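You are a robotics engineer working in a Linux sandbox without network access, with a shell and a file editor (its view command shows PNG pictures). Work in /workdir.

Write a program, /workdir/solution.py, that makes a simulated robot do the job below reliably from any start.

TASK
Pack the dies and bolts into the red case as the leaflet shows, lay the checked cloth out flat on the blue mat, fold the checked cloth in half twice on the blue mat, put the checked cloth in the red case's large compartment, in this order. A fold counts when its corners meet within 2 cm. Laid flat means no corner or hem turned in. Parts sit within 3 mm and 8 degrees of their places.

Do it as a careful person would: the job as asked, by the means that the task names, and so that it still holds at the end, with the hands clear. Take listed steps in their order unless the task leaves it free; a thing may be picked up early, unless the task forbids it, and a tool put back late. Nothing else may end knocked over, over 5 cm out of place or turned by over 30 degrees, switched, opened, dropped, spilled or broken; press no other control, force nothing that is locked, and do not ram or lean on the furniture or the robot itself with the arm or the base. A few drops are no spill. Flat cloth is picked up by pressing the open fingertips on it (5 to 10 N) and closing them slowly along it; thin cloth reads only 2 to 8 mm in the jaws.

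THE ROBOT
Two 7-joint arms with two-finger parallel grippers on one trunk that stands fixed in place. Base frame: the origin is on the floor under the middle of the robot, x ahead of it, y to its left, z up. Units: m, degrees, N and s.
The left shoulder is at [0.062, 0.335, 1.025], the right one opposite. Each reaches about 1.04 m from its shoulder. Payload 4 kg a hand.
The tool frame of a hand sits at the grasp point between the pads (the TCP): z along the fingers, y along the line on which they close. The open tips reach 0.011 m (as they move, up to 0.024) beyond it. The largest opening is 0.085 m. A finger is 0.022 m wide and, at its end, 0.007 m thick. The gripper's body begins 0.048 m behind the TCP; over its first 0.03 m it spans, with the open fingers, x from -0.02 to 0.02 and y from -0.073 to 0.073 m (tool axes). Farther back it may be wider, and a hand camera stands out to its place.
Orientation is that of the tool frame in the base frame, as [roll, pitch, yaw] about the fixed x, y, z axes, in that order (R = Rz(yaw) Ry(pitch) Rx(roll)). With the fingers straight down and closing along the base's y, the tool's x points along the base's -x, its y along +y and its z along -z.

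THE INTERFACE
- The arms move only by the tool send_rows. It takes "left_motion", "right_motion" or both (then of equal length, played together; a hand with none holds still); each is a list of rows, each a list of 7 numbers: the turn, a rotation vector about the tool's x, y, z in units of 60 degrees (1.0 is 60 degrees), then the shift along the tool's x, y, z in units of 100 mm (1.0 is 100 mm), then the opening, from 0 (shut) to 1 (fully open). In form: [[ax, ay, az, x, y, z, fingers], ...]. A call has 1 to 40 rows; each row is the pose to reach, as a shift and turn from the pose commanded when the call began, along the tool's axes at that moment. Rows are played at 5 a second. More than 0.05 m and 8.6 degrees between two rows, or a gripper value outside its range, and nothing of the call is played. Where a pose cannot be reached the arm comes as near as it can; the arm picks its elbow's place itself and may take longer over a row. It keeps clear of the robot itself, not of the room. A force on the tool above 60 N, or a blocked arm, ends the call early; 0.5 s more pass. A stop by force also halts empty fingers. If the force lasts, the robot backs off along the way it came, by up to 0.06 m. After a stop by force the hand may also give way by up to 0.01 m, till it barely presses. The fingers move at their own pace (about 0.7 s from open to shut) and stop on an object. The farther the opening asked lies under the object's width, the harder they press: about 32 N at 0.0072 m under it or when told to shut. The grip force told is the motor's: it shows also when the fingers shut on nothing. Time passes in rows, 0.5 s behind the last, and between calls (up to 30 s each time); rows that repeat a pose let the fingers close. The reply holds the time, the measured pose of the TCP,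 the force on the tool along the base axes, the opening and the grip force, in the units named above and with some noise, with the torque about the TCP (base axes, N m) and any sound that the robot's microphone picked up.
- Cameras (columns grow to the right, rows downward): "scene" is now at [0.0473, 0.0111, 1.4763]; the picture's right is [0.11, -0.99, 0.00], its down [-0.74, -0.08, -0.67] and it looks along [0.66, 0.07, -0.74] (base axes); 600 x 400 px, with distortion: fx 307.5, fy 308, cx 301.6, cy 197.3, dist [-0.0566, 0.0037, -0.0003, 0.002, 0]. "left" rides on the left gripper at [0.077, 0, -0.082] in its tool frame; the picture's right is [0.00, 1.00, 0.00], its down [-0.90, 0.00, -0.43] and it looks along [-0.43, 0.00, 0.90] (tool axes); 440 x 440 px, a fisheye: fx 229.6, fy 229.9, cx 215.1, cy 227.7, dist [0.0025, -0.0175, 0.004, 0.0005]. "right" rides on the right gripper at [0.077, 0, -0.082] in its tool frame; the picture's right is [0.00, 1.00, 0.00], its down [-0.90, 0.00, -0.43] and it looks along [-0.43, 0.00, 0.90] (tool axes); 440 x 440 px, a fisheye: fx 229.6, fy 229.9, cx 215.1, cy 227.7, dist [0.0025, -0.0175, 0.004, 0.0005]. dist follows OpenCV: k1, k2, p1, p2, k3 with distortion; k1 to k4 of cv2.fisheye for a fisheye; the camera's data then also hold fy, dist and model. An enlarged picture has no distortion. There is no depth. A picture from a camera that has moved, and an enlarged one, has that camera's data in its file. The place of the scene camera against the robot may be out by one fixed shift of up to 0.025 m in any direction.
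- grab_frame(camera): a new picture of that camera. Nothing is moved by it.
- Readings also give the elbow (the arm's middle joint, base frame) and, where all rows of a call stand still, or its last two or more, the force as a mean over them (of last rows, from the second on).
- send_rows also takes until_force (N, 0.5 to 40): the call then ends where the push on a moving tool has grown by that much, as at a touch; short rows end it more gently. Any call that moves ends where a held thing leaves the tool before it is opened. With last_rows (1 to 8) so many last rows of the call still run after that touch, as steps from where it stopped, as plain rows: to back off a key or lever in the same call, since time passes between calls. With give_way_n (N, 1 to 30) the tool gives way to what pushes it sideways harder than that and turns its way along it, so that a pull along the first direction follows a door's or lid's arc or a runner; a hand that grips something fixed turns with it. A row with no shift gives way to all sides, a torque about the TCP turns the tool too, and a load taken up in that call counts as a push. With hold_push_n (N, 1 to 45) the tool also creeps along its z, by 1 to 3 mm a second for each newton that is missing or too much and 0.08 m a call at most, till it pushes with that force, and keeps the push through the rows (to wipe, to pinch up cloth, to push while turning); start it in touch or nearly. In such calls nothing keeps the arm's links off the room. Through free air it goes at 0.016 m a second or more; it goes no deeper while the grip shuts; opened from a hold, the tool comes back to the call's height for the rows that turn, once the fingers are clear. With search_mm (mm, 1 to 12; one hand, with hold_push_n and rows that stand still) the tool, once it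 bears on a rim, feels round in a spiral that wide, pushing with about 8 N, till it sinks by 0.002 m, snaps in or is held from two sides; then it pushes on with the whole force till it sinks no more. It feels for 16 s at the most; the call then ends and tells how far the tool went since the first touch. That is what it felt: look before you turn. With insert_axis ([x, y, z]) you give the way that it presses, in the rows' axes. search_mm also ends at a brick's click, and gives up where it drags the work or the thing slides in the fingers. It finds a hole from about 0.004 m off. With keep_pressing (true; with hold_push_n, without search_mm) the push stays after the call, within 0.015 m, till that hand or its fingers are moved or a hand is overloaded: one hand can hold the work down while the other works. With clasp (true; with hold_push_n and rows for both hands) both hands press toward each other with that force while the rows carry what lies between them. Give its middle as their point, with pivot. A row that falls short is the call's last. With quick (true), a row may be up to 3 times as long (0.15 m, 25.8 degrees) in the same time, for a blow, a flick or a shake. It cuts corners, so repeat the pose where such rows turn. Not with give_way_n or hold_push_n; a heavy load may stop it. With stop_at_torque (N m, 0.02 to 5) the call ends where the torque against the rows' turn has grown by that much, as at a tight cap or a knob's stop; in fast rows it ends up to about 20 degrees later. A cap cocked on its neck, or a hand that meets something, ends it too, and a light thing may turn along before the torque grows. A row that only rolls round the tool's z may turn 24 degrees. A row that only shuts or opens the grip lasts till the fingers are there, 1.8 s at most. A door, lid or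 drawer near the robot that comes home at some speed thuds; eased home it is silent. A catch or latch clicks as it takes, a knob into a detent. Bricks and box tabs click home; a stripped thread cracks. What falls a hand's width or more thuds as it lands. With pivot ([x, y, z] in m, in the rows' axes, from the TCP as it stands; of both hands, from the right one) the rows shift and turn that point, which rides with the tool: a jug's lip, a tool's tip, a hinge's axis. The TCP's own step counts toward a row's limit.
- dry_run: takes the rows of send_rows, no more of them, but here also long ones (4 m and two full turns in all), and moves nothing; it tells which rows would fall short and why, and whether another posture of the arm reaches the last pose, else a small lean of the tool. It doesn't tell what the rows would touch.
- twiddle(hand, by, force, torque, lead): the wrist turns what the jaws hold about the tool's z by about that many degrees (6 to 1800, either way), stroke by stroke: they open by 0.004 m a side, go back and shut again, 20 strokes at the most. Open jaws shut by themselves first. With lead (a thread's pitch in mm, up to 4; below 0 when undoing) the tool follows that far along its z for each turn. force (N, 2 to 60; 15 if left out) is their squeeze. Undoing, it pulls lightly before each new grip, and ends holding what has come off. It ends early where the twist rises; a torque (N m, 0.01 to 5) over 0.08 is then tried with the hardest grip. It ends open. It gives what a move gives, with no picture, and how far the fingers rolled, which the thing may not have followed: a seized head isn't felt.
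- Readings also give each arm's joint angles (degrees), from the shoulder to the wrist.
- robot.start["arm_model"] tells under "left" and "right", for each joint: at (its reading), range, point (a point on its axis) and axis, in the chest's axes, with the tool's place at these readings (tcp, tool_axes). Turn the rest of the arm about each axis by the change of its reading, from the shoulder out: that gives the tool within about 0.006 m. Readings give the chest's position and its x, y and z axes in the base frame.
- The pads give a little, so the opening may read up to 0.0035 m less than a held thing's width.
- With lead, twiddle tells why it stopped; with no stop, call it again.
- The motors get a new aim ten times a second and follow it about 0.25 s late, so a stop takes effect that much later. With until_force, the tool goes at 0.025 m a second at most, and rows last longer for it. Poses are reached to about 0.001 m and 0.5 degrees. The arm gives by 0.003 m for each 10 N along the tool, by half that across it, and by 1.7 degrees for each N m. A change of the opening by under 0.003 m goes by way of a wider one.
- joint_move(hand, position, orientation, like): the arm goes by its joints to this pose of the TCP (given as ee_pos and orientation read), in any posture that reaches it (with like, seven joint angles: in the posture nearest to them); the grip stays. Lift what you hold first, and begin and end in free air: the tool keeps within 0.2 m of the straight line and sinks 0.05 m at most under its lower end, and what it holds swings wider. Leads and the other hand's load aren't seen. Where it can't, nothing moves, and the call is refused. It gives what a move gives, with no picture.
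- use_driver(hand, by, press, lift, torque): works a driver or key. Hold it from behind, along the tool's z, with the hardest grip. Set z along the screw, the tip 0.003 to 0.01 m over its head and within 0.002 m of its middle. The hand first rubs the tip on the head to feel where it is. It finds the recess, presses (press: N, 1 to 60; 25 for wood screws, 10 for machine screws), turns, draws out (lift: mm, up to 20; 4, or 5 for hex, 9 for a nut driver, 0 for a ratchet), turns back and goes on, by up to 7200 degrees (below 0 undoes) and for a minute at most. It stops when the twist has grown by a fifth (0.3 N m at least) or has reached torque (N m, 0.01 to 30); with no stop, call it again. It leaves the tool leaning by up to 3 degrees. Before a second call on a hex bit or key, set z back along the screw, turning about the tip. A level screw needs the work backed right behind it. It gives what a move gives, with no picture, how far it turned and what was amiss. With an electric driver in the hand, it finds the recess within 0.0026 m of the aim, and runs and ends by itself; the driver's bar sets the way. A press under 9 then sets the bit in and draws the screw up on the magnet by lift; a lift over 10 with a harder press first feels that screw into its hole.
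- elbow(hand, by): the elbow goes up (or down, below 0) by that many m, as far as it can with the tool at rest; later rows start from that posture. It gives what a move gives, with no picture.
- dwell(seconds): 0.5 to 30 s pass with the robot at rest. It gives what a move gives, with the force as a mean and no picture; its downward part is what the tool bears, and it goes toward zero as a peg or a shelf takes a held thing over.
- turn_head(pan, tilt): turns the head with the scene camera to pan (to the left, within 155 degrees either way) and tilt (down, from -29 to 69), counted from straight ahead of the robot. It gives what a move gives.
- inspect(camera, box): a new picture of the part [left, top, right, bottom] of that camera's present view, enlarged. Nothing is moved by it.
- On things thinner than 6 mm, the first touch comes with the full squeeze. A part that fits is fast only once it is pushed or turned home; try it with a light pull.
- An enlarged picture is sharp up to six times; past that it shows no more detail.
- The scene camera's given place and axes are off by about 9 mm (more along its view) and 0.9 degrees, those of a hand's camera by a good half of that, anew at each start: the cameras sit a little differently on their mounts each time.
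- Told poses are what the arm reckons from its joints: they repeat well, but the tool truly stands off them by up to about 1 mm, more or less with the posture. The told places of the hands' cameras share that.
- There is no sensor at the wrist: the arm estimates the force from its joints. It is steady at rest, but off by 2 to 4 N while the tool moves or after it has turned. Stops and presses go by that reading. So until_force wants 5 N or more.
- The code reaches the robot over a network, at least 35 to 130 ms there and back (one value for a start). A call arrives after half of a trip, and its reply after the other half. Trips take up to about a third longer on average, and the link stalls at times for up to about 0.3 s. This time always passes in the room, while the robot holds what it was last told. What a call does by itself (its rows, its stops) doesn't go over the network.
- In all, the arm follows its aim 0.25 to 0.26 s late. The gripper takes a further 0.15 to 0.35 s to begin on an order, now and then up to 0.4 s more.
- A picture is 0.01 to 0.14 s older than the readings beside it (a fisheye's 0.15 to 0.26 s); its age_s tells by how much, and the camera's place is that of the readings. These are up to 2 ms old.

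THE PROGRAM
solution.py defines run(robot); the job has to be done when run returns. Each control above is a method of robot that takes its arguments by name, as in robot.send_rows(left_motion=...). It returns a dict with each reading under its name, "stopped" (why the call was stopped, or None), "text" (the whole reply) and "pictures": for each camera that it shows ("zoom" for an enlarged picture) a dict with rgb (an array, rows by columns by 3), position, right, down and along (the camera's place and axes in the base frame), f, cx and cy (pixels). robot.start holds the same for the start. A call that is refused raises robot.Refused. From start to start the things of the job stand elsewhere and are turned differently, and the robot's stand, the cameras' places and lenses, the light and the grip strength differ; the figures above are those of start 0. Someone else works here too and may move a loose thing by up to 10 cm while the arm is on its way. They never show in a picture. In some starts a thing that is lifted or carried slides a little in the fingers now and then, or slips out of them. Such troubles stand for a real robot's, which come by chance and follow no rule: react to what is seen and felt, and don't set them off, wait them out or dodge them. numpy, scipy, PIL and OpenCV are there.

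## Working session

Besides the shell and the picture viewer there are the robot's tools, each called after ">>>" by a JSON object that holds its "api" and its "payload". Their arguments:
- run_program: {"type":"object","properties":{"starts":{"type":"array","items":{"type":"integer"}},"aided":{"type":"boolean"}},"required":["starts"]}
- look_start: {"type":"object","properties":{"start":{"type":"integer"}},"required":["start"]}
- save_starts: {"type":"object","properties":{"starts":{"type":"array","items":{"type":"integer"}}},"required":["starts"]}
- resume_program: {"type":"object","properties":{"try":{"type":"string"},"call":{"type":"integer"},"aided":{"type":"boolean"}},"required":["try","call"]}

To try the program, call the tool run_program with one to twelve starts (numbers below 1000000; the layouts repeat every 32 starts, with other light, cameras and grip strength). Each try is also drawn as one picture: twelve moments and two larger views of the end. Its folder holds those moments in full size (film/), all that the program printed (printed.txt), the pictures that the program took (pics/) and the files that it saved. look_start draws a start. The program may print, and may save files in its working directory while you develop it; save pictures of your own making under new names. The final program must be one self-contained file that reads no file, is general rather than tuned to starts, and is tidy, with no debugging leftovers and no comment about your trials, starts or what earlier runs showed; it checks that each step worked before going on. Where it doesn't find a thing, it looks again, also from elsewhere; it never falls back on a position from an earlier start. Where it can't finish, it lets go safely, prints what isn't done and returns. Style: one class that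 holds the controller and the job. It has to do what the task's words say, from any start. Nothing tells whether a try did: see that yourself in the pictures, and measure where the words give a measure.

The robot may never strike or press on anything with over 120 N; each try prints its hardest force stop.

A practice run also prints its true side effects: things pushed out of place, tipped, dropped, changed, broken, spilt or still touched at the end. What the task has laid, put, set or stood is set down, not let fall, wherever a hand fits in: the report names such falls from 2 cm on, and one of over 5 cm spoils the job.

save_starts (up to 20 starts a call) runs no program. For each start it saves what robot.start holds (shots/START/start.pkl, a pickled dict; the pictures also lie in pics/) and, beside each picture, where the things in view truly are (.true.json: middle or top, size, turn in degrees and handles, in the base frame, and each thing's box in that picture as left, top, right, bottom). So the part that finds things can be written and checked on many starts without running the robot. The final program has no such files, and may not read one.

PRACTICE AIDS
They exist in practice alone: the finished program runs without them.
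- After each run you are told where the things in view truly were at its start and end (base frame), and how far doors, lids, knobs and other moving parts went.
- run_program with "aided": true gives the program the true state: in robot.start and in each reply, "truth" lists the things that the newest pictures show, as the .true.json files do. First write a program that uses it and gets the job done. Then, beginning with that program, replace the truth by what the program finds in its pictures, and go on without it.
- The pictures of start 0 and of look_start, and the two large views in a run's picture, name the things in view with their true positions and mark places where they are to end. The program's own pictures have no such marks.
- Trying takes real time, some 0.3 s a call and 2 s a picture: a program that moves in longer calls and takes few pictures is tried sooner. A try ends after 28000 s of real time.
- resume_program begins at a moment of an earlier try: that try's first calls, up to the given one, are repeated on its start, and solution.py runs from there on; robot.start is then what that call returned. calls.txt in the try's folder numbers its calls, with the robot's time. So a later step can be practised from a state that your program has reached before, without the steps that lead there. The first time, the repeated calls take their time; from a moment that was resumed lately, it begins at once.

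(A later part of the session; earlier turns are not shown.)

```bash
cd /workdir && cat src/30_see.py src/90_run.py
```

```text
    # ------------------------------------------------------------------ seeing the case and the parts

    def look_twice(self, spot, half, turn=0):
        """Two pictures of a stretch of the table, from above and at a slant, by the nearer hand."""
        hand, pictures = self.nearest_hand(spot), []
        area = at_height(level_grid(spot, half, 0.01), 0.02)
        for slant in (5, 35):
            self.take_turn(hand, self.viewpoint(hand, spot, 0.17, 0.32, turn, slant))
            pictures.append(self.enlarge(hand, area))
        return pictures

    def in_case(self, points, z=0.0):
        """Level points of the case, at a height over its underside, in the table frame."""
        return at_height(turned(points, self.case[3]), z) + self.case[:3]

    def case_walls(self):
        """Points along the upper edges of the case's walls, and the walls' directions."""
        corners = CASE_HALF * [(1, 1), (1, -1), (-1, -1), (-1, 1), (1, 1)]
        divider = [(DIVIDER, side * CASE_HALF[1]) for side in (-1, 1)]
        return along_lines(self.in_case(corners, CASE_HEIGHT), self.in_case(divider, CASE_HEIGHT))

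    def mouths(self, seats):
        """Points round the mouths of some of the case's holes, and the rims' directions."""
        rims = [(seat, direction(np.arange(0, 360, 7.5)) * radius) for seat in seats
                for radius in (seat.radius, BUSH_RADIUS)[:1 + (seat.shape == BOLT)]]
        return (np.vstack([self.in_case(seat.place + rim, seat.height) for seat, rim in rims]),
                np.vstack([at_height(turned(unit(rim), self.case[3] + 90) * 0.002, 0) for _, rim in rims]))

    def fit_case(self, pictures, seats, freedoms, blur):
        """Shifts the case's known place till the mouths of some holes fit; returns their support."""
        pivot = self.in_case(np.mean([seat.place for seat in seats], axis=0))
        shift, turn, support = self.match(pictures, [self.mouths(seats)] * len(pictures), pivot, freedoms, blur)
        self.case = np.append(pivot + shift + turn.apply(self.case[:3] - pivot),
                              self.case[3] + turn.as_rotvec(degrees=True)[2])
        return support

    def red_patch(self, pictures):
        """The rough place and heading of the case, from the red in some pictures; None if unseen."""
        step = 0.003
        ground = level_grid((0, 0), (MAT_HALF[0] + 0.08, 0.7), step)
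        red = np.any([redness(self.colours(p, at_height(ground, 0.015))) > 0.15 for p in pictures], axis=0)
        patch = largest_patch(cv2.morphologyEx(red.astype(np.uint8), cv2.MORPH_CLOSE, disc(2)))
        if patch.sum() * step ** 2 < 0.008:
            return None
        centre, sides, angle = cv2.minAreaRect(ground[patch].astype(np.float32))
        to_pockets = bearing(centre - ground[patch].mean(0))
        return np.array([*centre, 0, to_pockets + wrap(angle + 90 * np.argmax(sides) - to_pockets, 180)])

    def find_case(self):
        """Finds the case in the head's view, then exactly with a hand's camera."""
        guess = self.red_patch([self.photograph("scene")]) if self.case is None else self.case
        for spot in [guess] * (guess is not None) + [np.array([0, y]) for y in (-0.35, 0, -0.2, 0.25)]:
            hand = self.nearest_hand(spot)
            self.take_turn(hand, self.viewpoint(hand, spot[:2], 0.22, 0.36))
            self.case = self.red_patch([self.photograph(hand)])
            if self.case is None:
                continue
            pockets = self.in_case(np.mean([seat.place for seat in SEATS], axis=0))[:2]
            pictures = self.look_twice(pockets, 0.11)
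            for reach, blur in ((0.016, 4), (0.005, 2), (0.002, 1.2)):
                freedoms = twists(np.diag([reach, reach, 0.002]), [UP * reach * 400])
                support = self.fit_case(pictures, SEATS, freedoms, blur)
            self.note("CASE", self.case, support)
            if support > 0.3:
                self.packer = self.nearest_hand(pockets)
                return pictures
        raise RuntimeError("the red case is not to be seen")

    def floor_at(self, points):
        """The height of what a part would rest on at level points."""
        inside = turned(points - self.case[:2], -self.case[3])
        floor = np.where(inside[..., X] > DIVIDER, SEATS[0].height, CASE_FLOOR)
        return self.case[Z] + np.where((np.abs(inside) < CASE_HALF).all(-1), floor,
                                       MAT_TOP * (np.abs(points) < MAT_HALF).all(-1))

    def steel_at(self, pictures, points):
        """Which points look like steel in every picture that shows them, and in two at the least."""
        shown = np.array([self.in_sight(picture, points) for picture in pictures])
        steel = np.array([is_steel(self.colours(picture, points)) for picture in pictures])
        inside = np.abs(points[..., Y] - np.clip(points[..., Y], *np.add(self.table_ends, (0.01, -0.01))))
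        return (steel | ~shown).all(0) & (shown.sum(0) >= 2) & (inside == 0)

    def refine(self, pictures, seen, freedoms, blur=1.2, stiffness=0.0):
        """A sighting moved, within some freedoms, to where it fits the pictures best."""
        shape, base, axis, _ = seen
        contours = [contour_of(shape, base, axis, self.camera_pose(picture)[0]) for picture in pictures]
        pivot = base + axis * (shape.height - 0.005)
        shift, turn, support = self.match(pictures, contours, pivot, freedoms, blur, stiffness)
        return Sighting(shape, pivot + shift + turn.apply(base - pivot), turn.apply(axis), support)

    def resting_bases(self, shape, axis, points):
        """Where the lower end is of a part that rests, with its axis so, over level points."""
        lift = shape.drums[0][0] * length(axis[:2]) + shape.height * (axis[Z] < -0.5)
        return at_height(points - axis[:2] * shape.height / 2, self.floor_at(points) + lift)

    def sightings_of(self, pictures, ground, shape, axis):
        """The likeliest places, among level points, for a part that rests with its axis so."""
        bases = self.resting_bases(shape, axis, ground)
        bases = bases[self.steel_at(pictures, bases + axis * (shape.height - 0.003))]
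        tiles = np.floor(bases[:, :2] / 0.04) @ (1, 100)
        found = []
        for tile in np.unique(tiles):
            near = bases[tiles == tile]
            base = near[len(near) // 2]
            around = base + axis * (shape.height - 0.003) + at_height(level_grid((0, 0), 0.03, 0.03), 0)
            shares = np.array([self.in_sight(picture, around).mean() for picture in pictures])
            views = [p for p, share in zip(pictures, shares) if share >= np.sort(shares)[-2]]
            contours = [contour_of(shape, base, axis, self.camera_pose(p)[0]) for p in views]
            support = np.mean([self.support(p, points[::2] + near[:, None] - base, tangents[::2], 1.3)
                               for p, (points, tangents) in zip(views, contours)], axis=0)
            found.append((views, Sighting(shape, near[support.argmax()], axis, support.max())))
        found.sort(key=lambda entry: -entry[1].support)
        return [self.refine(views, seen, twists(np.eye(3) * 0.003), 0.9) for views, seen in found[:5]]

    def resting_axes(self, shape):
        """The directions that a part's axis can have once it has toppled."""
        rise = (shape.drums[-1][0] - shape.drums[0][0]) / (0.6 * shape.height)
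        return [-UP, *unit(at_height(direction(np.arange(0, 360, 15.0)), rise))]

    def is_genuine(self, pictures, seen):
        """Tells a standing spigot die from a bush, by the light spot in its middle."""
        if "spigot" not in seen.shape.name or seen.axis[Z] < 0.9:
            return True
        top = seen.base + seen.axis * seen.shape.height
        rings = top + np.multiply.outer((0.002, 0.006), at_height(direction(np.arange(0, 360, 30)), 0))
        middle, around = np.mean([self.colours(picture, rings).mean((1, 2)) for picture in pictures
                                  if self.in_sight(picture, rings).all()] or [(0, 0)], axis=0)
        return middle > around

    def waiting_seats(self, shape=None):
        return [seat for seat in SEATS if seat not in self.packed and shape in (None, seat.shape)]

    def is_seated(self, seat, pictures):
        """Whether the pictures show a part right down in its place.  An empty pocket shows red."""
        mouth = self.in_case(level_grid(seat.place, 0.6 * seat.radius, 0.001), seat.height)
        if np.mean([redness(self.colours(picture, mouth)) > 0.15 for picture in pictures]) > 0.4:
            return False
        seen = Sighting(seat.shape, self.in_case(seat.place, CASE_FLOOR), UP, 0)
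        freedoms = twists(np.diag([0.0012, 0.0012, 0.002]))
        support = self.refine(pictures, seen, freedoms).support
        bare = self.match(pictures, [self.mouths([seat])] * len(pictures), seen.base, freedoms / 2)[2]
        self.note("SEATED", seat.shape.name, np.zeros(3), round(support, 2), round(bare, 2))
        return support > (max(bare - 0.14, 0.15) if seat.shape == BOLT else 0.28)

    def check_case(self):
        """Finds the case anew, and which parts sit in it."""
        pictures = self.find_case()
        self.packed = [seat for seat in SEATS if self.is_seated(seat, pictures)]
        self.case[Z] = 0

    def merit(self, seen):
        """How far a sighting is to be trusted.  A small shape fits by chance more easily, and so
        does a toppled one among the edges of the case."""
        let_down = sum(other.shape == seen.shape and length(other.base - seen.base) < 0.015
                       for other in self.mirages)
        doubtful = seen.axis[Z] < 0.9 and self.floor_at(seen.base[:2]) > MAT_TOP
        return seen.support + 12 * (seen.shape.radius - BOLT.radius) - 0.1 * (let_down + doubtful)

    def add_parts(self, pictures, ground, kinds, least=0.33):
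        """Adds missing parts of some kinds (shape, axis), as seen on a stretch of ground, to the
        loose ones: the best sightings that do not rule each other out."""
        def missing(shape):
            return sum(seen.shape == shape for seen in self.loose) < len(self.waiting_seats(shape))

        found = [seen for shape, axis in kinds if missing(shape)
                 for seen in self.sightings_of(pictures, ground, shape, axis)]
        for seen in sorted(found, key=self.merit, reverse=True):
            free = all(length(spot_of(seen) - spot_of(other)) > 0.9 * (seen.shape.radius + other.shape.radius)
                       for other in self.loose + self.packed_parts())
            likely = min(seen.support, self.merit(seen)) > least and self.is_genuine(pictures, seen)
            if likely and free and missing(seen.shape):
                self.loose.append(seen)

    def packed_parts(self):
        return [Sighting(seat.shape, self.in_case(seat.place, CASE_FLOOR), UP, 1) for seat in self.packed]

    def survey(self, spots, wanted=None, least=0.33):
        """Looks over the table round some spots for the parts, and for what else lies in the way.

        A wanted shape that is not seen standing is also looked for toppled."""
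        half = np.array([0.17, 0.15])
        turn = self.chance.uniform(-40, 40) if self.setbacks else 0
        pictures = [picture for spot in spots for picture in self.look_twice(spot, half, turn)]
        ground = np.vstack([level_grid(np.round(spot, 2), half, 0.002).reshape(-1, 2) for spot in spots])
        ground = np.unique(ground[ground[:, X] > self.front_edge + 0.004].round(3), axis=0)
        self.add_parts(pictures, ground, [(shape, UP) for shape in SHAPES])
        if wanted and all(seen.shape != wanted for seen in self.loose):
            self.add_parts(pictures, ground, [(wanted, axis) for axis in self.resting_axes(wanted)], least)
        self.note("SURVEY", *[f"{s.shape.name} {s.base.round(3)} {s.axis.round(1) if s.axis[Z] < .9 else ''} {s.support:.2f};" for s in self.loose])
        return pictures, ground

    def map_table(self):
        """Finds the parts, the heap of cloth, and whatever else of steel stands among them."""
        self.loose = []
        pictures, ground = self.survey(SEARCH_SPOTS[:3])
        steel = ground[self.steel_at(pictures, at_height(ground, 0.018))][::3]
        for seen in self.loose:
            steel = steel[length(steel - seen.base[:2]) > seen.shape.radius + 0.012]
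        self.fixtures = steel
        self.heap = np.vstack([self.heap_in(picture) for picture in pictures[::2]])

    def find_part(self, shape):
        """A loose part of this shape, the nearest to the case; looked for where it is not known."""
        spots = [self.lost_at, *SEARCH_SPOTS, *self.in_case([(0.05, 0), (-0.07, -0.1)])[:, :2]]
        for least, spot in [*itertools.product((0.33, 0.24), spots), (None, None)]:
            known = [seen for seen in self.loose if seen.shape == shape]
            if known:
                return min(known, key=lambda seen: length(seen.base[:2] - self.case[:2]))
            if least:
                self.survey([spot], shape, least)
        raise RuntimeError(f"the {shape.name} is not to be found")

    # ------------------------------------------------------------------ the job

    def retreat(self):
        """Sets down whatever the hands hold, and takes them out of the way."""
        holding = {hand: self.pose(hand) for hand in HANDS if self.has_hold(hand)}
        if holding:
            self.move({hand: [changed(pose, UP * (0.008 - fingertips(pose)[Z]))]
                       for hand, pose in holding.items()}, until_force=8)
            self.let_go(holding, 0.012)
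        for hand in [*self.rest] * 2:
            with contextlib.suppress(RuntimeError, self.robot.Refused):
                self.travel({hand: self.rest[hand]})

    def attempt(self, step):
        """Does a step, starting over after troubles; returns the last one if it never gets through."""
        for _ in range(7):
            try:
                return step()
            except (RuntimeError, self.robot.Refused) as error:
                trouble = error
                self.note("TROUBLE", error)
            self.retreat()
        return trouble

    def work(self):
        steps = {"finding the mat": self.find_workplace,
                 "packing the dies and bolts": self.pack_parts,
                 "spreading, folding and stowing the cloth": self.put_cloth_away}
        for index, step in enumerate(steps.values()):
            if trouble := self.attempt(step):
                print(f"Stopped because {trouble}.  Not done: {'; '.join(list(steps)[index:])}.")
                return
        self.retreat()
        print("The parts are packed, and the cloth lies folded in the case.")


def run(robot):
    DieSetJob(robot).work()
```

```bash
cd /workdir && cat src/35_pack.py
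```

```text
    # ------------------------------------------------------------------ packing the parts

    def obstacles(self):
        """What stands on the table, as rows (x, y, radius, height) of upright cylinders."""
        rows = [(*point[:2], shape.radius, point[Z] + shape.radius * length(axis[:2]))
                for shape, base, axis, _ in self.loose + self.packed_parts()
                for point in np.linspace(base, base + axis * shape.height, 3)]
        rows += [(*point[:2], 0.002, point[Z]) for point in self.case_walls()[0][::3]]
        rows += [(*self.in_case(seat.place)[:2], BUSH_RADIUS, self.case[Z] + seat.height)
                 for seat in self.waiting_seats(BOLT)]
        rows += [(*point, 0.002, 0.025) for point in self.fixtures]
        rows += [(*point, 0.012, 0.02) for point in self.heap]
        return np.array(rows)

    def clearance(self, balls, radii):
        """The room that each of some sets of balls leaves to the things on the table, up to 5 cm."""
        things, level = self.obstacles(), balls[..., :2].reshape(-1, 2)
        things = things[length(things[:, :2] - things[:, :2].clip(level.min(0), level.max(0))) < 0.07]
        aside = np.maximum(length(balls[..., None, :2] - things[:, :2]) - things[:, 2], 0)
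        above = np.maximum(balls[..., None, Z] - things[:, 3], 0)
        return (np.hypot(aside, above) - np.asarray(radii)[:, None]).min((-1, -2), initial=0.05)

    def gripping(self, seen, headings, pitches):
        """Rows of poses with the open fingers round a part, clear of the end that goes into the case."""
        shape, base, axis, _ = seen
        ahead = direction(headings) * 0.0075 * np.clip(np.divide(pitches, 20), -1, 1)[..., None]
        ahead = ahead * np.cos(np.radians(pitches))[..., None]
        if axis[Z] > 0.7:
            point = base + axis * (0.031 if shape == BOLT else 0.010)
        else:
            point = base + axis * (0.039 if shape == BOLT else shape.height * 0.6)
            point[Z] = max(point[Z] - 0.009, self.floor_at(point[:2]) + 0.001)
        return touching(point + at_height(ahead, 0), headings, pitches, 0, 2 * shape.radius + 0.016)

    def placing(self, hold, points, headings, pitches, gap=0.0):
        """Rows of poses that bring a held part's lower end to points."""
        poses = np.column_stack(np.broadcast_arrays(0, 0, 0, headings, pitches, 0, gap)).astype(float)
        poses[:, :3] = points - (tool_axes(poses) @ hold[..., None])[..., 0]
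        return poses

    def awkwardness(self, hand, poses, room, steepest):
        """A cost for rows of poses at a part; infinite where the arm cannot take them.

        After setbacks chance has a say, so that the same try is not made over and over."""
        cramped = np.maximum(1 - self.clearance(self.hand_balls(poses), HAND_BALLS[:, -1]) / room, 0)
        wound = np.abs(wrap(poses[:, HEADING] - self.outward(hand, poses)))
        costs = 0.5 * np.abs(poses[:, PITCH] - 24) + 0.1 * wound + 80 * cramped ** 2
        costs += self.chance.uniform(0, min(10 * self.setbacks, 40), len(poses))
        usable = self.usable(hand, poses, 0.008) & self.usable(hand, changed(poses, UP * 0.06), 0.008)
        return np.where(usable & (poses[:, PITCH] > -43) & (poses[:, PITCH] < steepest), costs, np.inf)

    def plan_move(self, hand, seen, base, axis, steepest):
        """The cost of taking a part to a place, the grip for it, and the hand's heading and pitch there.

        A part is stood up or laid down by changing the hand's pitch on the way."""
        options = [(np.inf, None, None)]
        pitches, around = np.arange(-42, 66, 6.0), np.arange(-150, 151, 15.0)
        for first, last in itertools.product(*({1, -1} if abs(a[Z]) < 0.95 else {0} for a in (seen.axis, axis))):
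            tables, tilts = [], []
            for side, (point, along) in zip((first, last), (seen[1:3], (base, axis))):
                headings = [bearing(side * along)] if side else self.outward(hand, point) + around
                tables.append(combinations(headings, pitches).T)
                tilts.append(side * np.degrees(np.arccos(along[Z])) if side else 180 * (along[Z] < 0))
            tilting = wrap(tilts[0] - tilts[1])
            if abs(tilting) > 110:
                continue
            grips = self.gripping(seen, *tables[0])
            holds = ((seen.base - grips[:, :3])[:, None] @ tool_axes(grips))[:len(pitches), 0]
            holds = np.tile(holds, (tables[1].shape[1] // len(pitches), 1))
            ends = self.placing(holds, base, tables[1][0], tables[1][1] + tilting, 2 * seen.shape.radius + 0.005)
            costs = [self.awkwardness(hand, *wishes).reshape(-1, len(pitches))
                     for wishes in ((grips, 0.012, 67), (ends, 0.005, steepest))]
            pitch = np.argmin(costs[0].min(0) + costs[1].min(0))
            grip, end = (cost[:, pitch].argmin() * len(pitches) + pitch for cost in costs)
            options.append((costs[0].flat[grip] + costs[1].flat[end], grips[grip], ends[end]))
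        return min(options, key=lambda option: option[0])

    def free_spot(self):
        """A clear spot on the mat, near the robot, where a part can change hands."""
        wished = 0.09 * unit(sum(self.shoulder(hand)[:2] * length(self.shoulder(hand)) ** 4 for hand in HANDS))
        spots = at_height(level_grid((0, 0), MAT_HALF - 0.05, 0.01).reshape(-1, 2), 0)
        room = self.clearance(spots[:, None], [0.015])
        return spots[np.argmax(room - 0.1 * length(spots[:, :2] - wished + (0, 0.03)))] + UP * MAT_TOP

    def choose_move(self, seen, seat):
        """The hand, its grip, its last pose and the place for a part's next move toward its seat.

        Where the packing hand cannot take it straight there, it is first stood or laid on the mat.
        The answer is empty where no hand gets at the part."""
        spot = self.free_spot()
        hands = sorted(HANDS, key=lambda hand: hand != self.nearest_hand(seen.base))
        options = [(0, self.packer, self.in_case(seat.place, CASE_FLOOR), UP)] if seen.axis[Z] > 0.7 else []
        options += [(50, hand, spot, UP) for hand in hands]
        if seen.axis[Z] < 0.7:
            lying = unit(at_height(direction([150, 210]), self.resting_axes(seen.shape)[1][Z]))
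            options += [(200, hand, spot + UP * seen.shape.drums[0][0], axis) for hand in hands for axis in lying]
        best = (np.inf,)
        for extra, hand, base, axis in options:
            if extra < best[0]:
                cost, grip, end = self.plan_move(hand, seen, base, axis, 67 if extra else 31)
                best = min(best, (cost + extra, hand, grip, end, base, extra == 0), key=lambda plan: plan[0])
        self.note("MOVE" if best[1:] else "TROUBLE no plan", seen.shape.name, np.round(best[0]), *best[1:])
        return best[1:]

    def close_up(self, hand, *points):
        return self.enlarge(hand, np.array(points)[:, None] + 0.035 * combinations((-1, 1), (-1, 1), (0, 1)))

    def holds(self, hand, shape):
        return any(abs(self.width(hand) - 2 * radius + 0.0007) < 0.0022 for radius, _, _ in shape.drums)

    def identify(self, picture, seen):
        """What a close picture shows near an earlier sighting: that part, another one, or None."""
        def refined(guess):
            turns = [UP * 15] if abs(guess.axis[Z]) < 0.95 else []
            guess = self.refine([picture], guess, twists(np.eye(3)[:2] * 0.012, turns), 3)
            return self.refine([picture], guess, twists(np.eye(3)[:2] * 0.003, turns))

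        found = [refined(seen)]
        if found[0].support < 0.46 or seen.axis[Z] < 0.7:
            kinds = [(shape, UP) for shape in SHAPES if self.waiting_seats(shape)]
            kinds += [(seen.shape, axis) for axis in self.resting_axes(seen.shape)]
            found += [refined(Sighting(shape, self.resting_bases(shape, axis, spot_of(seen)), axis, 0))
                      for shape, axis in kinds]
        best = max(found, key=lambda guess: guess.support)
        self.note("CLOSE", best.shape.name, best.base, best.axis, [round(float(f.support), 2) for f in (found[0], best)])
        return best if best.support > 0.38 else None

    def pick_up(self, hand, seen, grip):
        """Looks closely at a part and takes it; returns it as held (in the tool frame), or None."""
        self.take_turn(hand, changed(grip, UP * (0.03 if seen.shape == BOLT else 0.05), gap=0.06), 0.1)
        found = self.identify(self.close_up(hand, seen.base), seen)
        if found is None or found.shape != seen.shape or found.axis @ seen.axis < 0.93:
            self.mirages.append(seen)
            self.correct(seen, found)
            return None
        grip = self.gripping(found, *grip[HEADING:ROLL, None])[0]
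        self.move({hand: [changed(grip, z=self.pose(hand)[Z])] * 2 + [changed(grip, UP * 0.022)]}, 0.02)
        if not self.move({hand: [grip]}, 0.005, until_force=12):
            self.move({hand: [changed(grip, gap=gap) for gap in (2 * found.shape.radius, 0)]})
            if self.holds(hand, found.shape):
                pose = self.pose(hand)
                return found._replace(base=(found.base - pose[:3]) @ tool_axes(pose) * (1, 0, 1),
                                      axis=unit(found.axis @ tool_axes(pose) * (1, 0, 1)))
        self.release(hand)
        return None

    def correct(self, seen, found):
        """Notes what was found in a sighting's stead; two like parts will have been mixed up."""
        if found is not None:
            twins = [index for index, other in enumerate(self.loose) if other.shape == found.shape]
            if len(twins) >= len(self.waiting_seats(found.shape)):
                index = min(twins, key=lambda index: self.loose[index].support)
                self.loose[index] = self.loose[index]._replace(shape=seen.shape)
            self.loose.append(found._replace(support=1))

    def release(self, hand):
        """Opens the fingers a little and draws them straight up."""
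        pose = changed(self.pose(hand), gap=min(self.width(hand) + 0.006, OPEN))
        self.move({hand: [pose] * 3 + [changed(pose, UP * 0.045)]}, 0.015)

    def bring(self, hand, held, goal):
        """Carries a part to above a pose, only just over whatever lies between."""
        now = self.pose(hand)
        goal = self.unwound(hand, goal, now)
        way = np.linspace(now, goal, int(length(goal[:2] - now[:2]) / 0.03) + 3)
        ends = way[:, None, :3] + (tool_axes(way) @ np.transpose([held.base, held.base + held.axis * 0.02])).mT
        lifts = np.arange(0.034, 0.075, 0.004)[:, None] - ends[:, :, Z].min(1)
        radius = held.shape.radius + 0.012
        room = self.clearance(self.hand_balls(way) + UP * lifts[..., None, None], HAND_BALLS[:, -1])
        rim = ends[:, :1] + at_height(direction(np.arange(0, 360, 30)) * radius, 0)
        room = np.minimum(room - 0.004, self.clearance(np.concatenate([rim, ends], 1) + UP * lifts[..., None, None], [0]))
        clear = np.vstack([room[:-1] > 0.004, np.ones(len(way), bool)])
        way[:, Z] += lifts[ndimage.maximum_filter1d(clear.argmax(0), 3), np.arange(len(way))]
        self.move({hand: [way[0]]}, 0.015)
        self.go({hand: [*way[1:], way[-1]]}, step=0.035)

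    def lower(self, hand, held, base, end, depth):
        """Lowers a held part the last bit to a place; returns the height at which the hand should end."""
        over, down = (self.placing(held.base, base + UP * z, *end[HEADING:ROLL])[0] for z in (depth, -0.007))
        self.move({hand: [changed(over, z=max(over[Z], self.pose(hand)[Z])), over]}, 0.015)
        self.move({hand: [over, over, down]}, 0.0016, until_force=6)
        self.note("LOWER", (self.pose(hand) - changed(down, UP * 0.007))[:3].round(4))
        return down[Z] + 0.007

    def feel_in(self, hand):
        """Lets a part that bears on a hole's rim feel its way in."""
        pose = self.pose(hand)
        self.move({hand: [pose] * 2}, hold_push_n=6, search_mm=3, insert_axis=(-UP @ tool_axes(pose)).tolist())
        self.note("FELT", (self.pose(hand) - pose)[:3].round(4))

    def check_hold(self, hand, held):
        """How a part sits in the fingers by now."""
        pose = self.pose(hand)
        axes = tool_axes(pose)
        seen = held._replace(base=pose[:3] + axes @ held.base, axis=axes @ held.axis)
        picture = self.close_up(hand, seen.base - UP * 0.005, seen.base + UP * 0.01)
        for reach, turn, blur in ((0.008, 20, 3), (0.002, 5, 1.2)):
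            freedoms = twists(axes.T * [[reach], [0.001], [reach]], [axes[:, 1] * turn])
            seen = self.refine([picture], seen, freedoms, blur, 0.04)
        now = seen._replace(base=(seen.base - pose[:3]) @ axes, axis=seen.axis @ axes)
        self.note("HOLD", (now.base - held.base).round(4), np.degrees(np.cross(held.axis, now.axis)).round(1), round(now.support, 2))
        return now

    def insert(self, hand, held, seat, end):
        """Puts the held part into its seat, aiming by pictures of both; True once it is down.

        The part is looked at over the plain compartment, and the seat from close behind it."""
        depth = seat.height - CASE_FLOOR
        back = at_height(direction(end[HEADING]) * -(held.shape.radius + seat.radius + 0.016), 0)
        for _ in range(3):
            plain = self.in_case((DIVIDER - 0.03, seat.place[Y] / 2), 0.03)
            self.bring(hand, held, self.placing(held.base, plain, *end[HEADING:ROLL])[0])
            if not self.holds(hand, held.shape):
                break
            held = self.check_hold(hand, held)
            if held.support < 0.22:
                break
            end[PITCH] = np.degrees(np.arctan2(held.axis[X], -held.axis[Z]))
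            self.bring(hand, held, self.placing(held.base, self.in_case(seat.place, 0.03) + back, *end[HEADING:ROLL])[0])
            picture = self.close_up(hand, self.in_case(seat.place, 0.01))
            for reach, blur in ((0.006, 2.5), (0.001, 1.2)):
                support = self.fit_case([picture], [seat], twists(np.eye(3)[:2] * reach), blur)
            self.note("SEAT", self.case, round(support, 2))
            if support < 0.3 or not self.holds(hand, held.shape):
                break
            home = self.lower(hand, held, self.in_case(seat.place, CASE_FLOOR), end, depth + 0.004)
            if 0.005 < self.pose(hand)[Z] - home < depth + 0.004:
                self.feel_in(hand)
            if self.pose(hand)[Z] - home < 0.005:
                if self.is_seated(seat, [self.close_up(hand, self.in_case(seat.place))]):
                    return True
        return False

    def set_down(self, hand, held, base, end):
        """Sets a held part down on the mat."""
        if self.holds(hand, held.shape):
            self.bring(hand, held, self.placing(held.base, base, *end[HEADING:ROLL])[0])
        if self.holds(hand, held.shape):
            self.lower(hand, held, base, end, 0.012)
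            self.loose.append(held._replace(base=base, axis=tool_axes(end) @ held.axis))
        self.release(hand)

    def move_on(self, seen, seat):
        """Takes a part one move toward its seat."""
        self.loose = [other for other in self.loose if other is not seen]
        if seen.axis[Z] > 0.7 and seen.base[Z] < self.floor_at(seen.base[:2]) + 0.003:
            seen = seen._replace(base=at_height(seen.base, self.floor_at(seen.base[:2])))
        self.lost_at = seen.base[:2]
        if not (plan := self.choose_move(seen, seat)):
            self.mirages.append(seen)
            return
        hand, grip, end, base, final = plan
        held = self.pick_up(hand, seen, grip)
        if held is None:
            return
        self.lost_at = base[:2]
        if not final:
            self.set_down(hand, held, base, end)
            return
        if self.insert(hand, held, seat, end):
            self.release(hand)
            self.packed.append(seat)
            self.setbacks = -1
        else:
            spot = self.free_spot()
            end[HEADING] = self.outward(hand, spot)
            self.set_down(hand, held, spot, end)
        if seat not in self.packed or not self.waiting_seats():
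            self.check_case()

    def uncover(self):
        """Where the cloth hides or crowds a die, it is drawn aside along the mat's far edge."""
        free = [seen for seen in self.loose if seen.shape != BOLT
                and (length(self.heap - seen.base[:2]) > seen.shape.radius + 0.008).all()]
        if len(free) < len(self.waiting_seats()) - len(self.waiting_seats(BOLT)):
            spot = self.find_heap()
            if spot[Y] > MAT_HALF[Y] / 2:
                self.trail_out(spot, np.array([0.11, -0.1]), -90)
            self.map_table()

    def pack_parts(self):
        """Packs the parts in the leaflet's order."""
        self.setbacks = min(self.setbacks, 1)
        self.check_case()
        self.map_table()
        self.uncover()
        while self.waiting_seats():
            seat = self.waiting_seats()[0]
            self.move_on(self.find_part(seat.shape), seat)
            self.setbacks += 1
            if self.setbacks > 10:
                raise RuntimeError(f"the {seat.shape.name} does not go into its place")
```

```bash
cd /workdir && sed -n 1,340p src/40_cloth.py
```

```text
    # ------------------------------------------------------------------ seeing the cloth

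    def look_at_cloth(self, layers=1):
        """Looks down on the mat and makes out the cloth on it; None if it is not there."""
        hand, other, middle = self.near_hand, self.far_hand, np.zeros(2)
        square_on = -self.outward(hand, middle)
        self.travel({hand: self.viewpoint(hand, middle, 0.17, 0.36, square_on),
                     other: self.rest[other]})
        picture = self.enlarge(hand, at_height(level_grid(middle, MAT_HALF, 0.01), 0))
        return self.cloth_in(picture, layers)

    def red_lines(self, rgb):
        """How much thin red lines stand out from the pale parts of a map's colours."""
        red = np.nan_to_num(redness(rgb))
        pale = np.median(np.append(red[blueness(rgb) < -0.035], 0))
        red = np.maximum(cv2.GaussianBlur(np.maximum(red, pale - 0.015), (0, 0), 1.0), pale)
        return cv2.morphologyEx(red.astype(np.float32), cv2.MORPH_TOPHAT, disc(6))

    def heap_in(self, picture):
        """Level points, 1 cm apart, that the cloth covers in a picture.  Only its red lines tell it
        from the table."""
        ground = level_grid((0.02, 0), (MAT_HALF[0] + 0.05, 0.55), MAP_STEP)
        rgb = self.colours(picture, at_height(ground, 0.01))
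        other_red = ndimage.maximum_filter(ndimage.minimum_filter(redness(rgb) > 0.15, 6), 40)
        threads = (self.red_lines(rgb) > 0.01) & (rgb.max(-1) > 60) & ~other_red
        labels = ndimage.label(threads)[0]
        threads &= (np.bincount(labels.ravel()) > 80)[labels]
        patch = largest_patch(cv2.morphologyEx(threads.astype(np.uint8), cv2.MORPH_CLOSE, disc(24)))
        return ground[::10, ::10][patch[::10, ::10]]

    def find_heap(self):
        """A spot near the middle of the cloth with room for a pinch, wherever on the table it lies."""
        known, self.heap = self.heap, self.heap[:0]
        for spot in (known.mean(0) if len(known) else self.lost_at, *SEARCH_SPOTS, self.in_case(COMPARTMENT)[:2]):
            hand = self.nearest_hand(spot)
            self.take_turn(hand, self.viewpoint(hand, spot, 0.17, 0.32, 0, 10))
            heap = self.heap_in(self.enlarge(hand, at_height(level_grid(spot, 0.17, 0.01), 0.01)))
            if len(heap) > 30:
                room = self.clearance(at_height(heap, 0)[:, None], [0])
                return heap[np.argmin(length(heap - heap.mean(0)) + 0.7 * heap[:, X].clip(0.13) - 5 * room)]
        raise RuntimeError("the cloth is not to be found")

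    def cloth_in(self, picture, layers=1):
        ground = level_grid((0, 0), MAP_HALF, MAP_STEP)
        rgb = self.colours(picture, at_height(ground, MAT_TOP + layers * LAYER))
        blue = cv2.GaussianBlur(blueness(rgb), (0, 0), 0.8)
        if (blue <= 0.1).sum() < 2000:
            return None
        level = 0.35 * np.median(blue[blue > 0.15]) + 0.65 * np.median(blue[blue <= 0.1])
        mask = cv2.morphologyEx((blue < level).astype(np.uint8), cv2.MORPH_OPEN, disc(1))
        mask = ndimage.binary_fill_holes(largest_patch(mask)).astype(np.uint8)
        contour = cv2.findContours(mask, cv2.RETR_EXTERNAL, cv2.CHAIN_APPROX_NONE)[0][0][:, 0]
        outline = ground[contour[:, 1], contour[:, 0]]
        area = cv2.contourArea(outline.astype(np.float32), oriented=True)
        outline = ndimage.gaussian_filter1d(outline[::1 if area > 0 else -1], 1.2, 0, mode="wrap")
        depth = ndimage.distance_transform_edt(np.pad(mask, 1), MAP_STEP)[1:-1, 1:-1]
        cloth = Cloth(depth.astype(np.float32), self.red_lines(rgb), outline, abs(area), [])
        return cloth._replace(tips=self.tips_of(cloth))

    def tips_of(self, cloth):
        """The places where the outline turns sharply."""
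        outline = cloth.outline
        ahead = bearing(np.roll(outline, -14, axis=0) - outline)
        turn = wrap(ahead - bearing(outline - np.roll(outline, 14, axis=0)))
        tips = []
        peaks = (turn > 30) & (turn >= ndimage.maximum_filter1d(turn, 29, mode="wrap"))
        for index in np.flatnonzero(peaks):
            near = np.roll(outline, -index, axis=0)
            if any(length(tip.point - near[0]) < 0.01 for tip in tips):
                continue
            first, last = bearing(near[22] - near[4]), bearing(near[-22] - near[-4])
            angle = (last - first) % 360
            tip = Tip(near[0], first + angle / 2, angle, False)
            tips.append(tip._replace(corner=self.is_corner(cloth, tip)))
        return tips

    def is_corner(self, cloth, tip):
        """Tells the cloth's own corners from the ends of folds: no red line runs close by them."""
        strong = np.percentile(cloth.lines[cloth.depth > 0], 92)
        lines = level_grid((0, 0), MAP_HALF, MAP_STEP)[(cloth.lines > 0.55 * strong) & (cloth.depth > 0.0015)]
        return bool(tip.angle < 125 and (length(lines - tip.point) < 0.0155).sum() < 6)

    def four_corners(self, cloth):
        """The points of the outline that reach farthest into its bounding rectangle's corners."""
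        angle = cv2.minAreaRect(cloth.outline.astype(np.float32))[2]
        return cloth.outline[np.argmax(turned(CORNERS, wrap(angle, 90)) @ cloth.outline.T, axis=1)]

    def flaws(self, cloth, size):
        """The steps from the rim of the best fitting rectangle, of a given size, to the outline."""
        half = np.multiply(size, CLOTH_SIDE / 2)
        start = [*cloth.outline.mean(0), wrap(cv2.minAreaRect(cloth.outline.astype(np.float32))[2], 90)]
        place = least_squares(lambda at: (np.abs(turned(cloth.outline - at[:2], -at[2])) - half).max(1),
                              start, x_scale=(1, 1, 400)).x
        corners = turned(half * CORNERS, place[2]) + place[:2]
        rim = np.linspace(corners, np.roll(corners, 1, axis=0), 100).reshape(-1, 2)
        steps = cloth.outline - rim[:, None]
        return np.vstack([steps[np.arange(len(rim)), length(steps).argmin(1)],
                          steps[length(steps).argmin(0), np.arange(len(cloth.outline))]])

    def has_shape(self, cloth, size, limit):
        return cloth is not None and length(self.flaws(cloth, size)).max() < limit

    def middle_lines(self, cloth):
        """The two lines that halve the cloth: from its left to its right edge, and near to far."""
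        corners = self.four_corners(cloth)
        middles = (corners + np.roll(corners, -1, axis=0)) / 2
        lines = [first + np.linspace(-0.2, 1.2, 500)[:, None] * (last - first)
                 for first, last in (middles[::2], middles[1::2])]
        return [line[on_map(cloth.depth, line) > 0.0005][[0, -1]] for line in lines]

    # ------------------------------------------------------------------ holding the cloth

    def cheapest(self, hand, poses, costs, count=40):
        """The cheapest usable ones of rows of poses, with their costs.  A stretched arm costs extra."""
        wrists = poses[:, :3] - WRIST_BACK * tool_axes(poses)[:, :, 2]
        costs = costs + 1000 * np.maximum(length(wrists - self.shoulder(hand)) - EASY_REACH, 0)
        found = []
        for batch in np.array_split(np.argsort(costs), len(costs) // 150 + 1):
            found.extend(batch[self.usable(hand, poses[batch])])
            if len(found) >= count:
                break
        found = np.array(found[:3 * count], int)
        return poses[found], costs[found]

    def touch_choices(self, hand, spots, headings, costs, gap, pitches=LEANS):
        """Poses with the fingertips on the mat, given a spot and a cost for each of some headings."""
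        index, pitches = combinations(range(len(headings)), pitches).astype(int).T
        spots = np.broadcast_to(spots, (len(headings), 2))[index]
        headings, costs = np.array(headings)[index], np.broadcast_to(costs, len(headings))[index]
        poses = touching(at_height(spots, MAT_TOP), headings, pitches, 0, gap)
        wound = np.abs(wrap(headings - self.outward(hand, spots)))
        return self.cheapest(hand, poses, costs + 0.8 * np.abs(pitches) + 0.1 * wound)

    def spot_choices(self, hand, spot, gap, pitches=LEANS):
        """Poses with the fingertips on one spot of the mat, turned any way."""
        headings = self.outward(hand, spot) + np.arange(-90, 91, 15.0)
        return self.touch_choices(hand, spot, headings, 0, gap, pitches)

    def tip_choices(self, hand, cloth, point, heading, gap):
        """Poses for a pinch as near to a point as leaves both fingertips well on the cloth."""
        headings = heading + np.arange(-180, 180, 15.0)
        near = level_grid(point, 0.06, 0.002).reshape(-1, 2)
        ahead, aside = direction(headings)[:, None], direction(headings + 90)[:, None]
        depth = np.min([on_map(cloth.depth, near + side * offset) for side in (1, -1)
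                        for offset in (aside * (gap / 2 + 0.004), ahead * 0.015)], axis=0)
        off = length(near - point) + 10 * np.maximum(gap / 4 - depth, 0)
        costs = 0.8 * np.abs(wrap(headings - heading, 180)) + 1000 * off.min(1)
        return self.touch_choices(hand, near[off.argmin(1)], headings, costs, gap)

    def hold_choices(self, hand, point, heading, pitch):
        """Poses that hold the cloth at a point, the less turned from the given angles the better."""
        turns, pitches, rolls = combinations(np.arange(-120, 121, 15), np.arange(-24, 66, 12),
                                             np.arange(-48, 49, 12)).T
        poses = touching(point, heading + turns, pitches, rolls, 0)
        poses[:, Z] += 0.008 * np.abs(np.sin(np.radians(rolls)))
        costs = (2 * turns ** 2 + (pitches - pitch) ** 2 + 1.2 * rolls ** 2) / 50
        return self.cheapest(hand, poses, costs)

    def pair_up(self, choices, margin=0.016):
        """The cheapest poses, one from each hand's choices, that keep the arms apart."""
        if not all(len(poses) for poses, _ in choices.values()):
            return None, np.inf
        if len(choices) == 1:
            (hand, (poses, costs)), = choices.items()
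            return {hand: poses[0]}, costs[0]
        balls = {hand: self.arm_balls(hand, self.postures(hand, poses)[0], poses)
                 for hand, (poses, _) in choices.items()}
        cost = choices["left"][1][:, None] + choices["right"][1]
        for batch in np.array_split(np.argsort(cost, axis=None), cost.size // 300 + 1):
            left, right = np.unravel_index(batch, cost.shape)
            apart = self.arms_clearance(balls["left"][left], balls["right"][right]) > margin
            if apart.any():
                left, right = left[apart][0], right[apart][0]
                poses = choices["left"][0][left], choices["right"][0][right]
                return dict(zip(HANDS, poses)), cost[left, right]
        return None, np.inf

    def handiest(self, choices):
        """Of both hands' choices the cheapest pose, by its hand."""
        hands = [hand for hand in HANDS if len(choices[hand][0])]
        if not hands:
            raise RuntimeError("the cloth is out of reach")
        hand = min(hands, key=lambda hand: choices[hand][1][0])
        return {hand: choices[hand][0][0]}

    def has_hold(self, hand):
        return self.gap[hand] == 0 and self.width(hand) > 0.0009

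    def hover_over(self, poses):
        """Takes hands to just above the poses, an idle hand out of the way; returns where they are."""
        hover = {hand: changed(pose, -tool_axes(pose)[:, 2] * 0.005) for hand, pose in poses.items()}
        self.travel({**self.rest, **hover}, 0.09)
        return hover

    def pinch(self, poses, toward=None, push=8):
        """Presses open fingertips on the cloth and shuts them slowly; True if all have cloth.

        A fingertip on the side of the given point stays where it is, so as not to pull there."""
        hover = self.hover_over(poses)
        ways = {}
        for hand, pose in hover.items():
            closing = direction(pose[HEADING] + 90)
            share = 0 if toward is None else closing @ unit(toward - fingertips(pose)[:2])
            gaps = pose[GAP] * np.array([1, 1, 1, 1, 1, 0.8, 0.6, 0.4, 0.2, 0, 0])
            ways[hand] = [changed(pose, at_height(closing * share * (pose[GAP] - late) / 2, 0), gap=gap)
                          for late, gap in zip(gaps, gaps[1:])]
        self.move(ways, hold_push_n=push)
        self.move({hand: [changed(self.pose(hand), UP * 0.012)] * 2 for hand in poses})
        return all(self.has_hold(hand) for hand in poses)

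    def stroke(self, poses, shifts, run_ins=((0, 0),)):
        """Glides fingertips low over the cloth by their run-ins, presses, and slides them by their shifts."""
        hover = self.hover_over({hand: changed(pose, -at_height(run_in, 0))
                                 for (hand, pose), run_in in zip(poses.items(), run_ins)})
        hover = {hand: changed(pose, at_height(run_in, 0)) for (hand, pose), run_in in zip(hover.items(), run_ins)}
        if np.any(run_ins):
            self.move({hand: [pose] for hand, pose in hover.items()}, 0.01)
        self.move({hand: [pose] * 4 + [changed(pose, at_height(shift, 0))]
                   for (hand, pose), shift in zip(hover.items(), shifts)}, 0.007, hold_push_n=6)
        self.move({hand: [changed(self.pose(hand), UP * 0.04)] for hand in poses})

    def let_go(self, hands, gap=PINCH_GAP, sweep=(0, 0)):
        """Opens the hands by a gap and lifts them; a sweep on the way lays the pinched ridge over."""
        sweep = at_height(sweep, 0)
        poses = {hand: changed(self.pose(hand), sweep / 6, gap=min(self.width(hand) + gap, OPEN))
                 for hand in hands}
        self.move({hand: [pose] * 3 + [changed(pose, sweep + UP * z) for z in (0.002, 0.04)]
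                   for hand, pose in poses.items()}, 0.013)

    def plan_carry(self, poses, stations, turns=0.0, leans=None):
        """Ways on which hands take the cloth through stations (a point for each hand), and a cost.

        At each station the hands are turned from the given poses, and may be given a lean: a level
        vector that tells which way the fingers slant, and how far."""
        ways, worst = {hand: [] for hand in poses}, 0.0
        for index, (station, turn) in enumerate(zip(stations, np.broadcast_to(turns, len(stations)))):
            choices = {}
            for (hand, pose), point in zip(poses.items(), station):
                heading = pose[HEADING] + turn
                pitch = min(pose[PITCH], 24) if leans is None else leans[index] @ direction(heading)
                choices[hand] = self.hold_choices(hand, point, heading, pitch)
            chosen, cost = self.pair_up(choices)
            if chosen is None:
                return None, np.inf
            worst = max(worst, cost)
            for hand, pose in chosen.items():
                ways[hand].append(pose)
        return ways, worst

    def carry(self, poses, stations, turns=0.0, leans=None, step=0.028):
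        """Takes the cloth, pinched in the given poses, through stations; True if it stays held."""
        ways, _ = self.plan_carry(poses, stations, turns, leans)
        if ways is None:
            raise RuntimeError("the arms cannot carry the cloth that way")
        self.note("CARRY", *[np.array(way)[:, 3:6].round().astype(int).tolist() for way in ways.values()])
        self.go(ways, step=step)
        return all(self.has_hold(hand) for hand in poses)

    def abreast(self, middles, across, span):
        """Stations for both hands on either side of the middles, the left one toward `across`."""
        half = at_height(direction(across) * span / 2, 0)
        return np.stack([middles + half, middles - half], axis=1)

    def hoist(self, poses, over, goal, turn, span, lean=None):
        """Lifts the cloth in both hands over a spot, and turns it on the way to a goal."""
        left, right = (fingertips(pose) for pose in poses.values())
        shares = np.linspace(0, 1, int(abs(turn) / 25) + 2)
        middles = np.linspace(at_height(over, goal[Z]), goal, len(shares))
        stations = self.abreast(middles, bearing(left - right) + shares * turn, span)
        return self.carry(poses, stations, shares * turn, None if lean is None else [lean] * len(shares))

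    def trailing(self, end, heading, hang, drag):
        """Points through which a hanging cloth is laid down, drawn straight on the way.

        Its lower edge comes down on a shallow slope, so that it trails and does not tuck under."""
        profile = [(hang + drag + 0.04, hang + 0.04), (hang + drag + 0.035, hang + 0.012),
                   (hang + drag - 0.035, hang - 0.018), (drag, 0.025), (0, 0.007)]
        return np.array([at_height(end - back * direction(heading), z) for back, z in profile])

    def over_edge(self, end, hang):
        """Points through which a hanging cloth is drawn up over the table's front edge and laid
        down.  The edge strokes its lower hem straight."""
        profile = [(self.front_edge - 0.04, hang + 0.04), (self.front_edge - 0.04, hang / 2),
                   (self.front_edge + 0.06, hang / 4 + 0.01), (end[X] - 0.03, 0.025), (end[X], end[Z])]
        return np.array([(x, end[Y], z) for x, z in profile])

    def strain(self, stations):
        """A cost for how far out, and how far across each other, stations take the arms."""
        shoulders = np.array([self.shoulder(hand)[:2] for hand in HANDS])
        points = np.array(stations)[..., :2]
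        crossed = np.abs(wrap(bearing(points[:, 0] - points[:, 1]) - bearing(shoulders[0] - shoulders[1])))
        out = np.maximum(length(points - shoulders).max(0) - 0.7, 0)
        if crossed.max() > 110 or out.max() > 0.26:
            return np.inf
        return 1000 * (out ** 2).sum() + 2 * max(crossed.max() - 45, 0)

    # ------------------------------------------------------------------ spreading the cloth

    def trail_out(self, spot, end=None, heading=None):
        """Lifts the cloth by one spot and trails it out, across the mat unless told otherwise.
        A corner comes last."""
        poses = self.handiest({hand: self.spot_choices(hand, spot, 0.04) for hand in HANDS})
        hand, = poses
        if end is None:
            heading = 180 + 45 * np.sign(self.shoulder(hand)[Y])
            end = 0.13 * direction(heading)
        if self.pinch(poses):
            points = at_height(0.9 * spot, 0.25), *self.trailing(end, heading, 0.28, 0.06)
            self.carry(poses, [[point] for point in points],
                       wrap(self.outward(hand, np.zeros(2)) - poses[hand][HEADING]), step=0.035)
        self.let_go([hand])

    def hem_ends(self, cloth, tip):
        """The far ends of the two nearly straight stretches of outline that meet at a tip."""
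        start = np.argmin(length(cloth.outline - tip.point))
        for sense in (1, -1):
            run = np.roll(cloth.outline, -start, axis=0)[::sense][4:230]
            bend = np.abs(wrap(bearing(run[10:] - run[:-10]) - bearing(run[10:] - tip.point)))
            yield run[np.argmax(np.append(bend, 99) > 30)]

    def pairs_to_lift(self, cloth):
        """Pairs of points to lift the cloth by, with the odds that they lie on one hem."""
        pairs = []
        for first, second in itertools.combinations(cloth.tips, 2):
            chord = second.point - first.point
            slants = wrap(np.array([first.inward - bearing(chord), bearing(-chord) - second.inward]))
            askew = min(np.abs(wrap(slants - side)).max() for side in (45, -45))
            odds = (0.1, 0.3, 1.0)[first.corner + second.corner] * np.interp(askew, (15, 45), (1, 0.5))
            odds *= np.interp(length(chord), (0.07, 0.1, 0.25, 0.275, 0.3), (0, 0.8, 1, 1, 0.05))
            pairs.append((odds, np.array([first.point, second.point])))
        for tip in cloth.tips:
            for end in self.hem_ends(cloth, tip) if tip.corner else ():
                odds = np.interp(length(end - tip.point), (0.09, 0.12, 0.2), (0, 0.45, 0.7))
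                pairs.append((odds, np.array([tip.point, end])))
        for points in self.lifted_by[-1:]:
            pairs = [(odds * (0.3 if odds < 0.8 and length(pair[:, None] - points).min(1).max() < 0.06
                              else 1), pair) for odds, pair in pairs]
        return sorted((pair for pair in pairs if pair[0] > 0.12), key=lambda pair: -pair[0])

    def plan_spread(self, cloth, points, gap):
```

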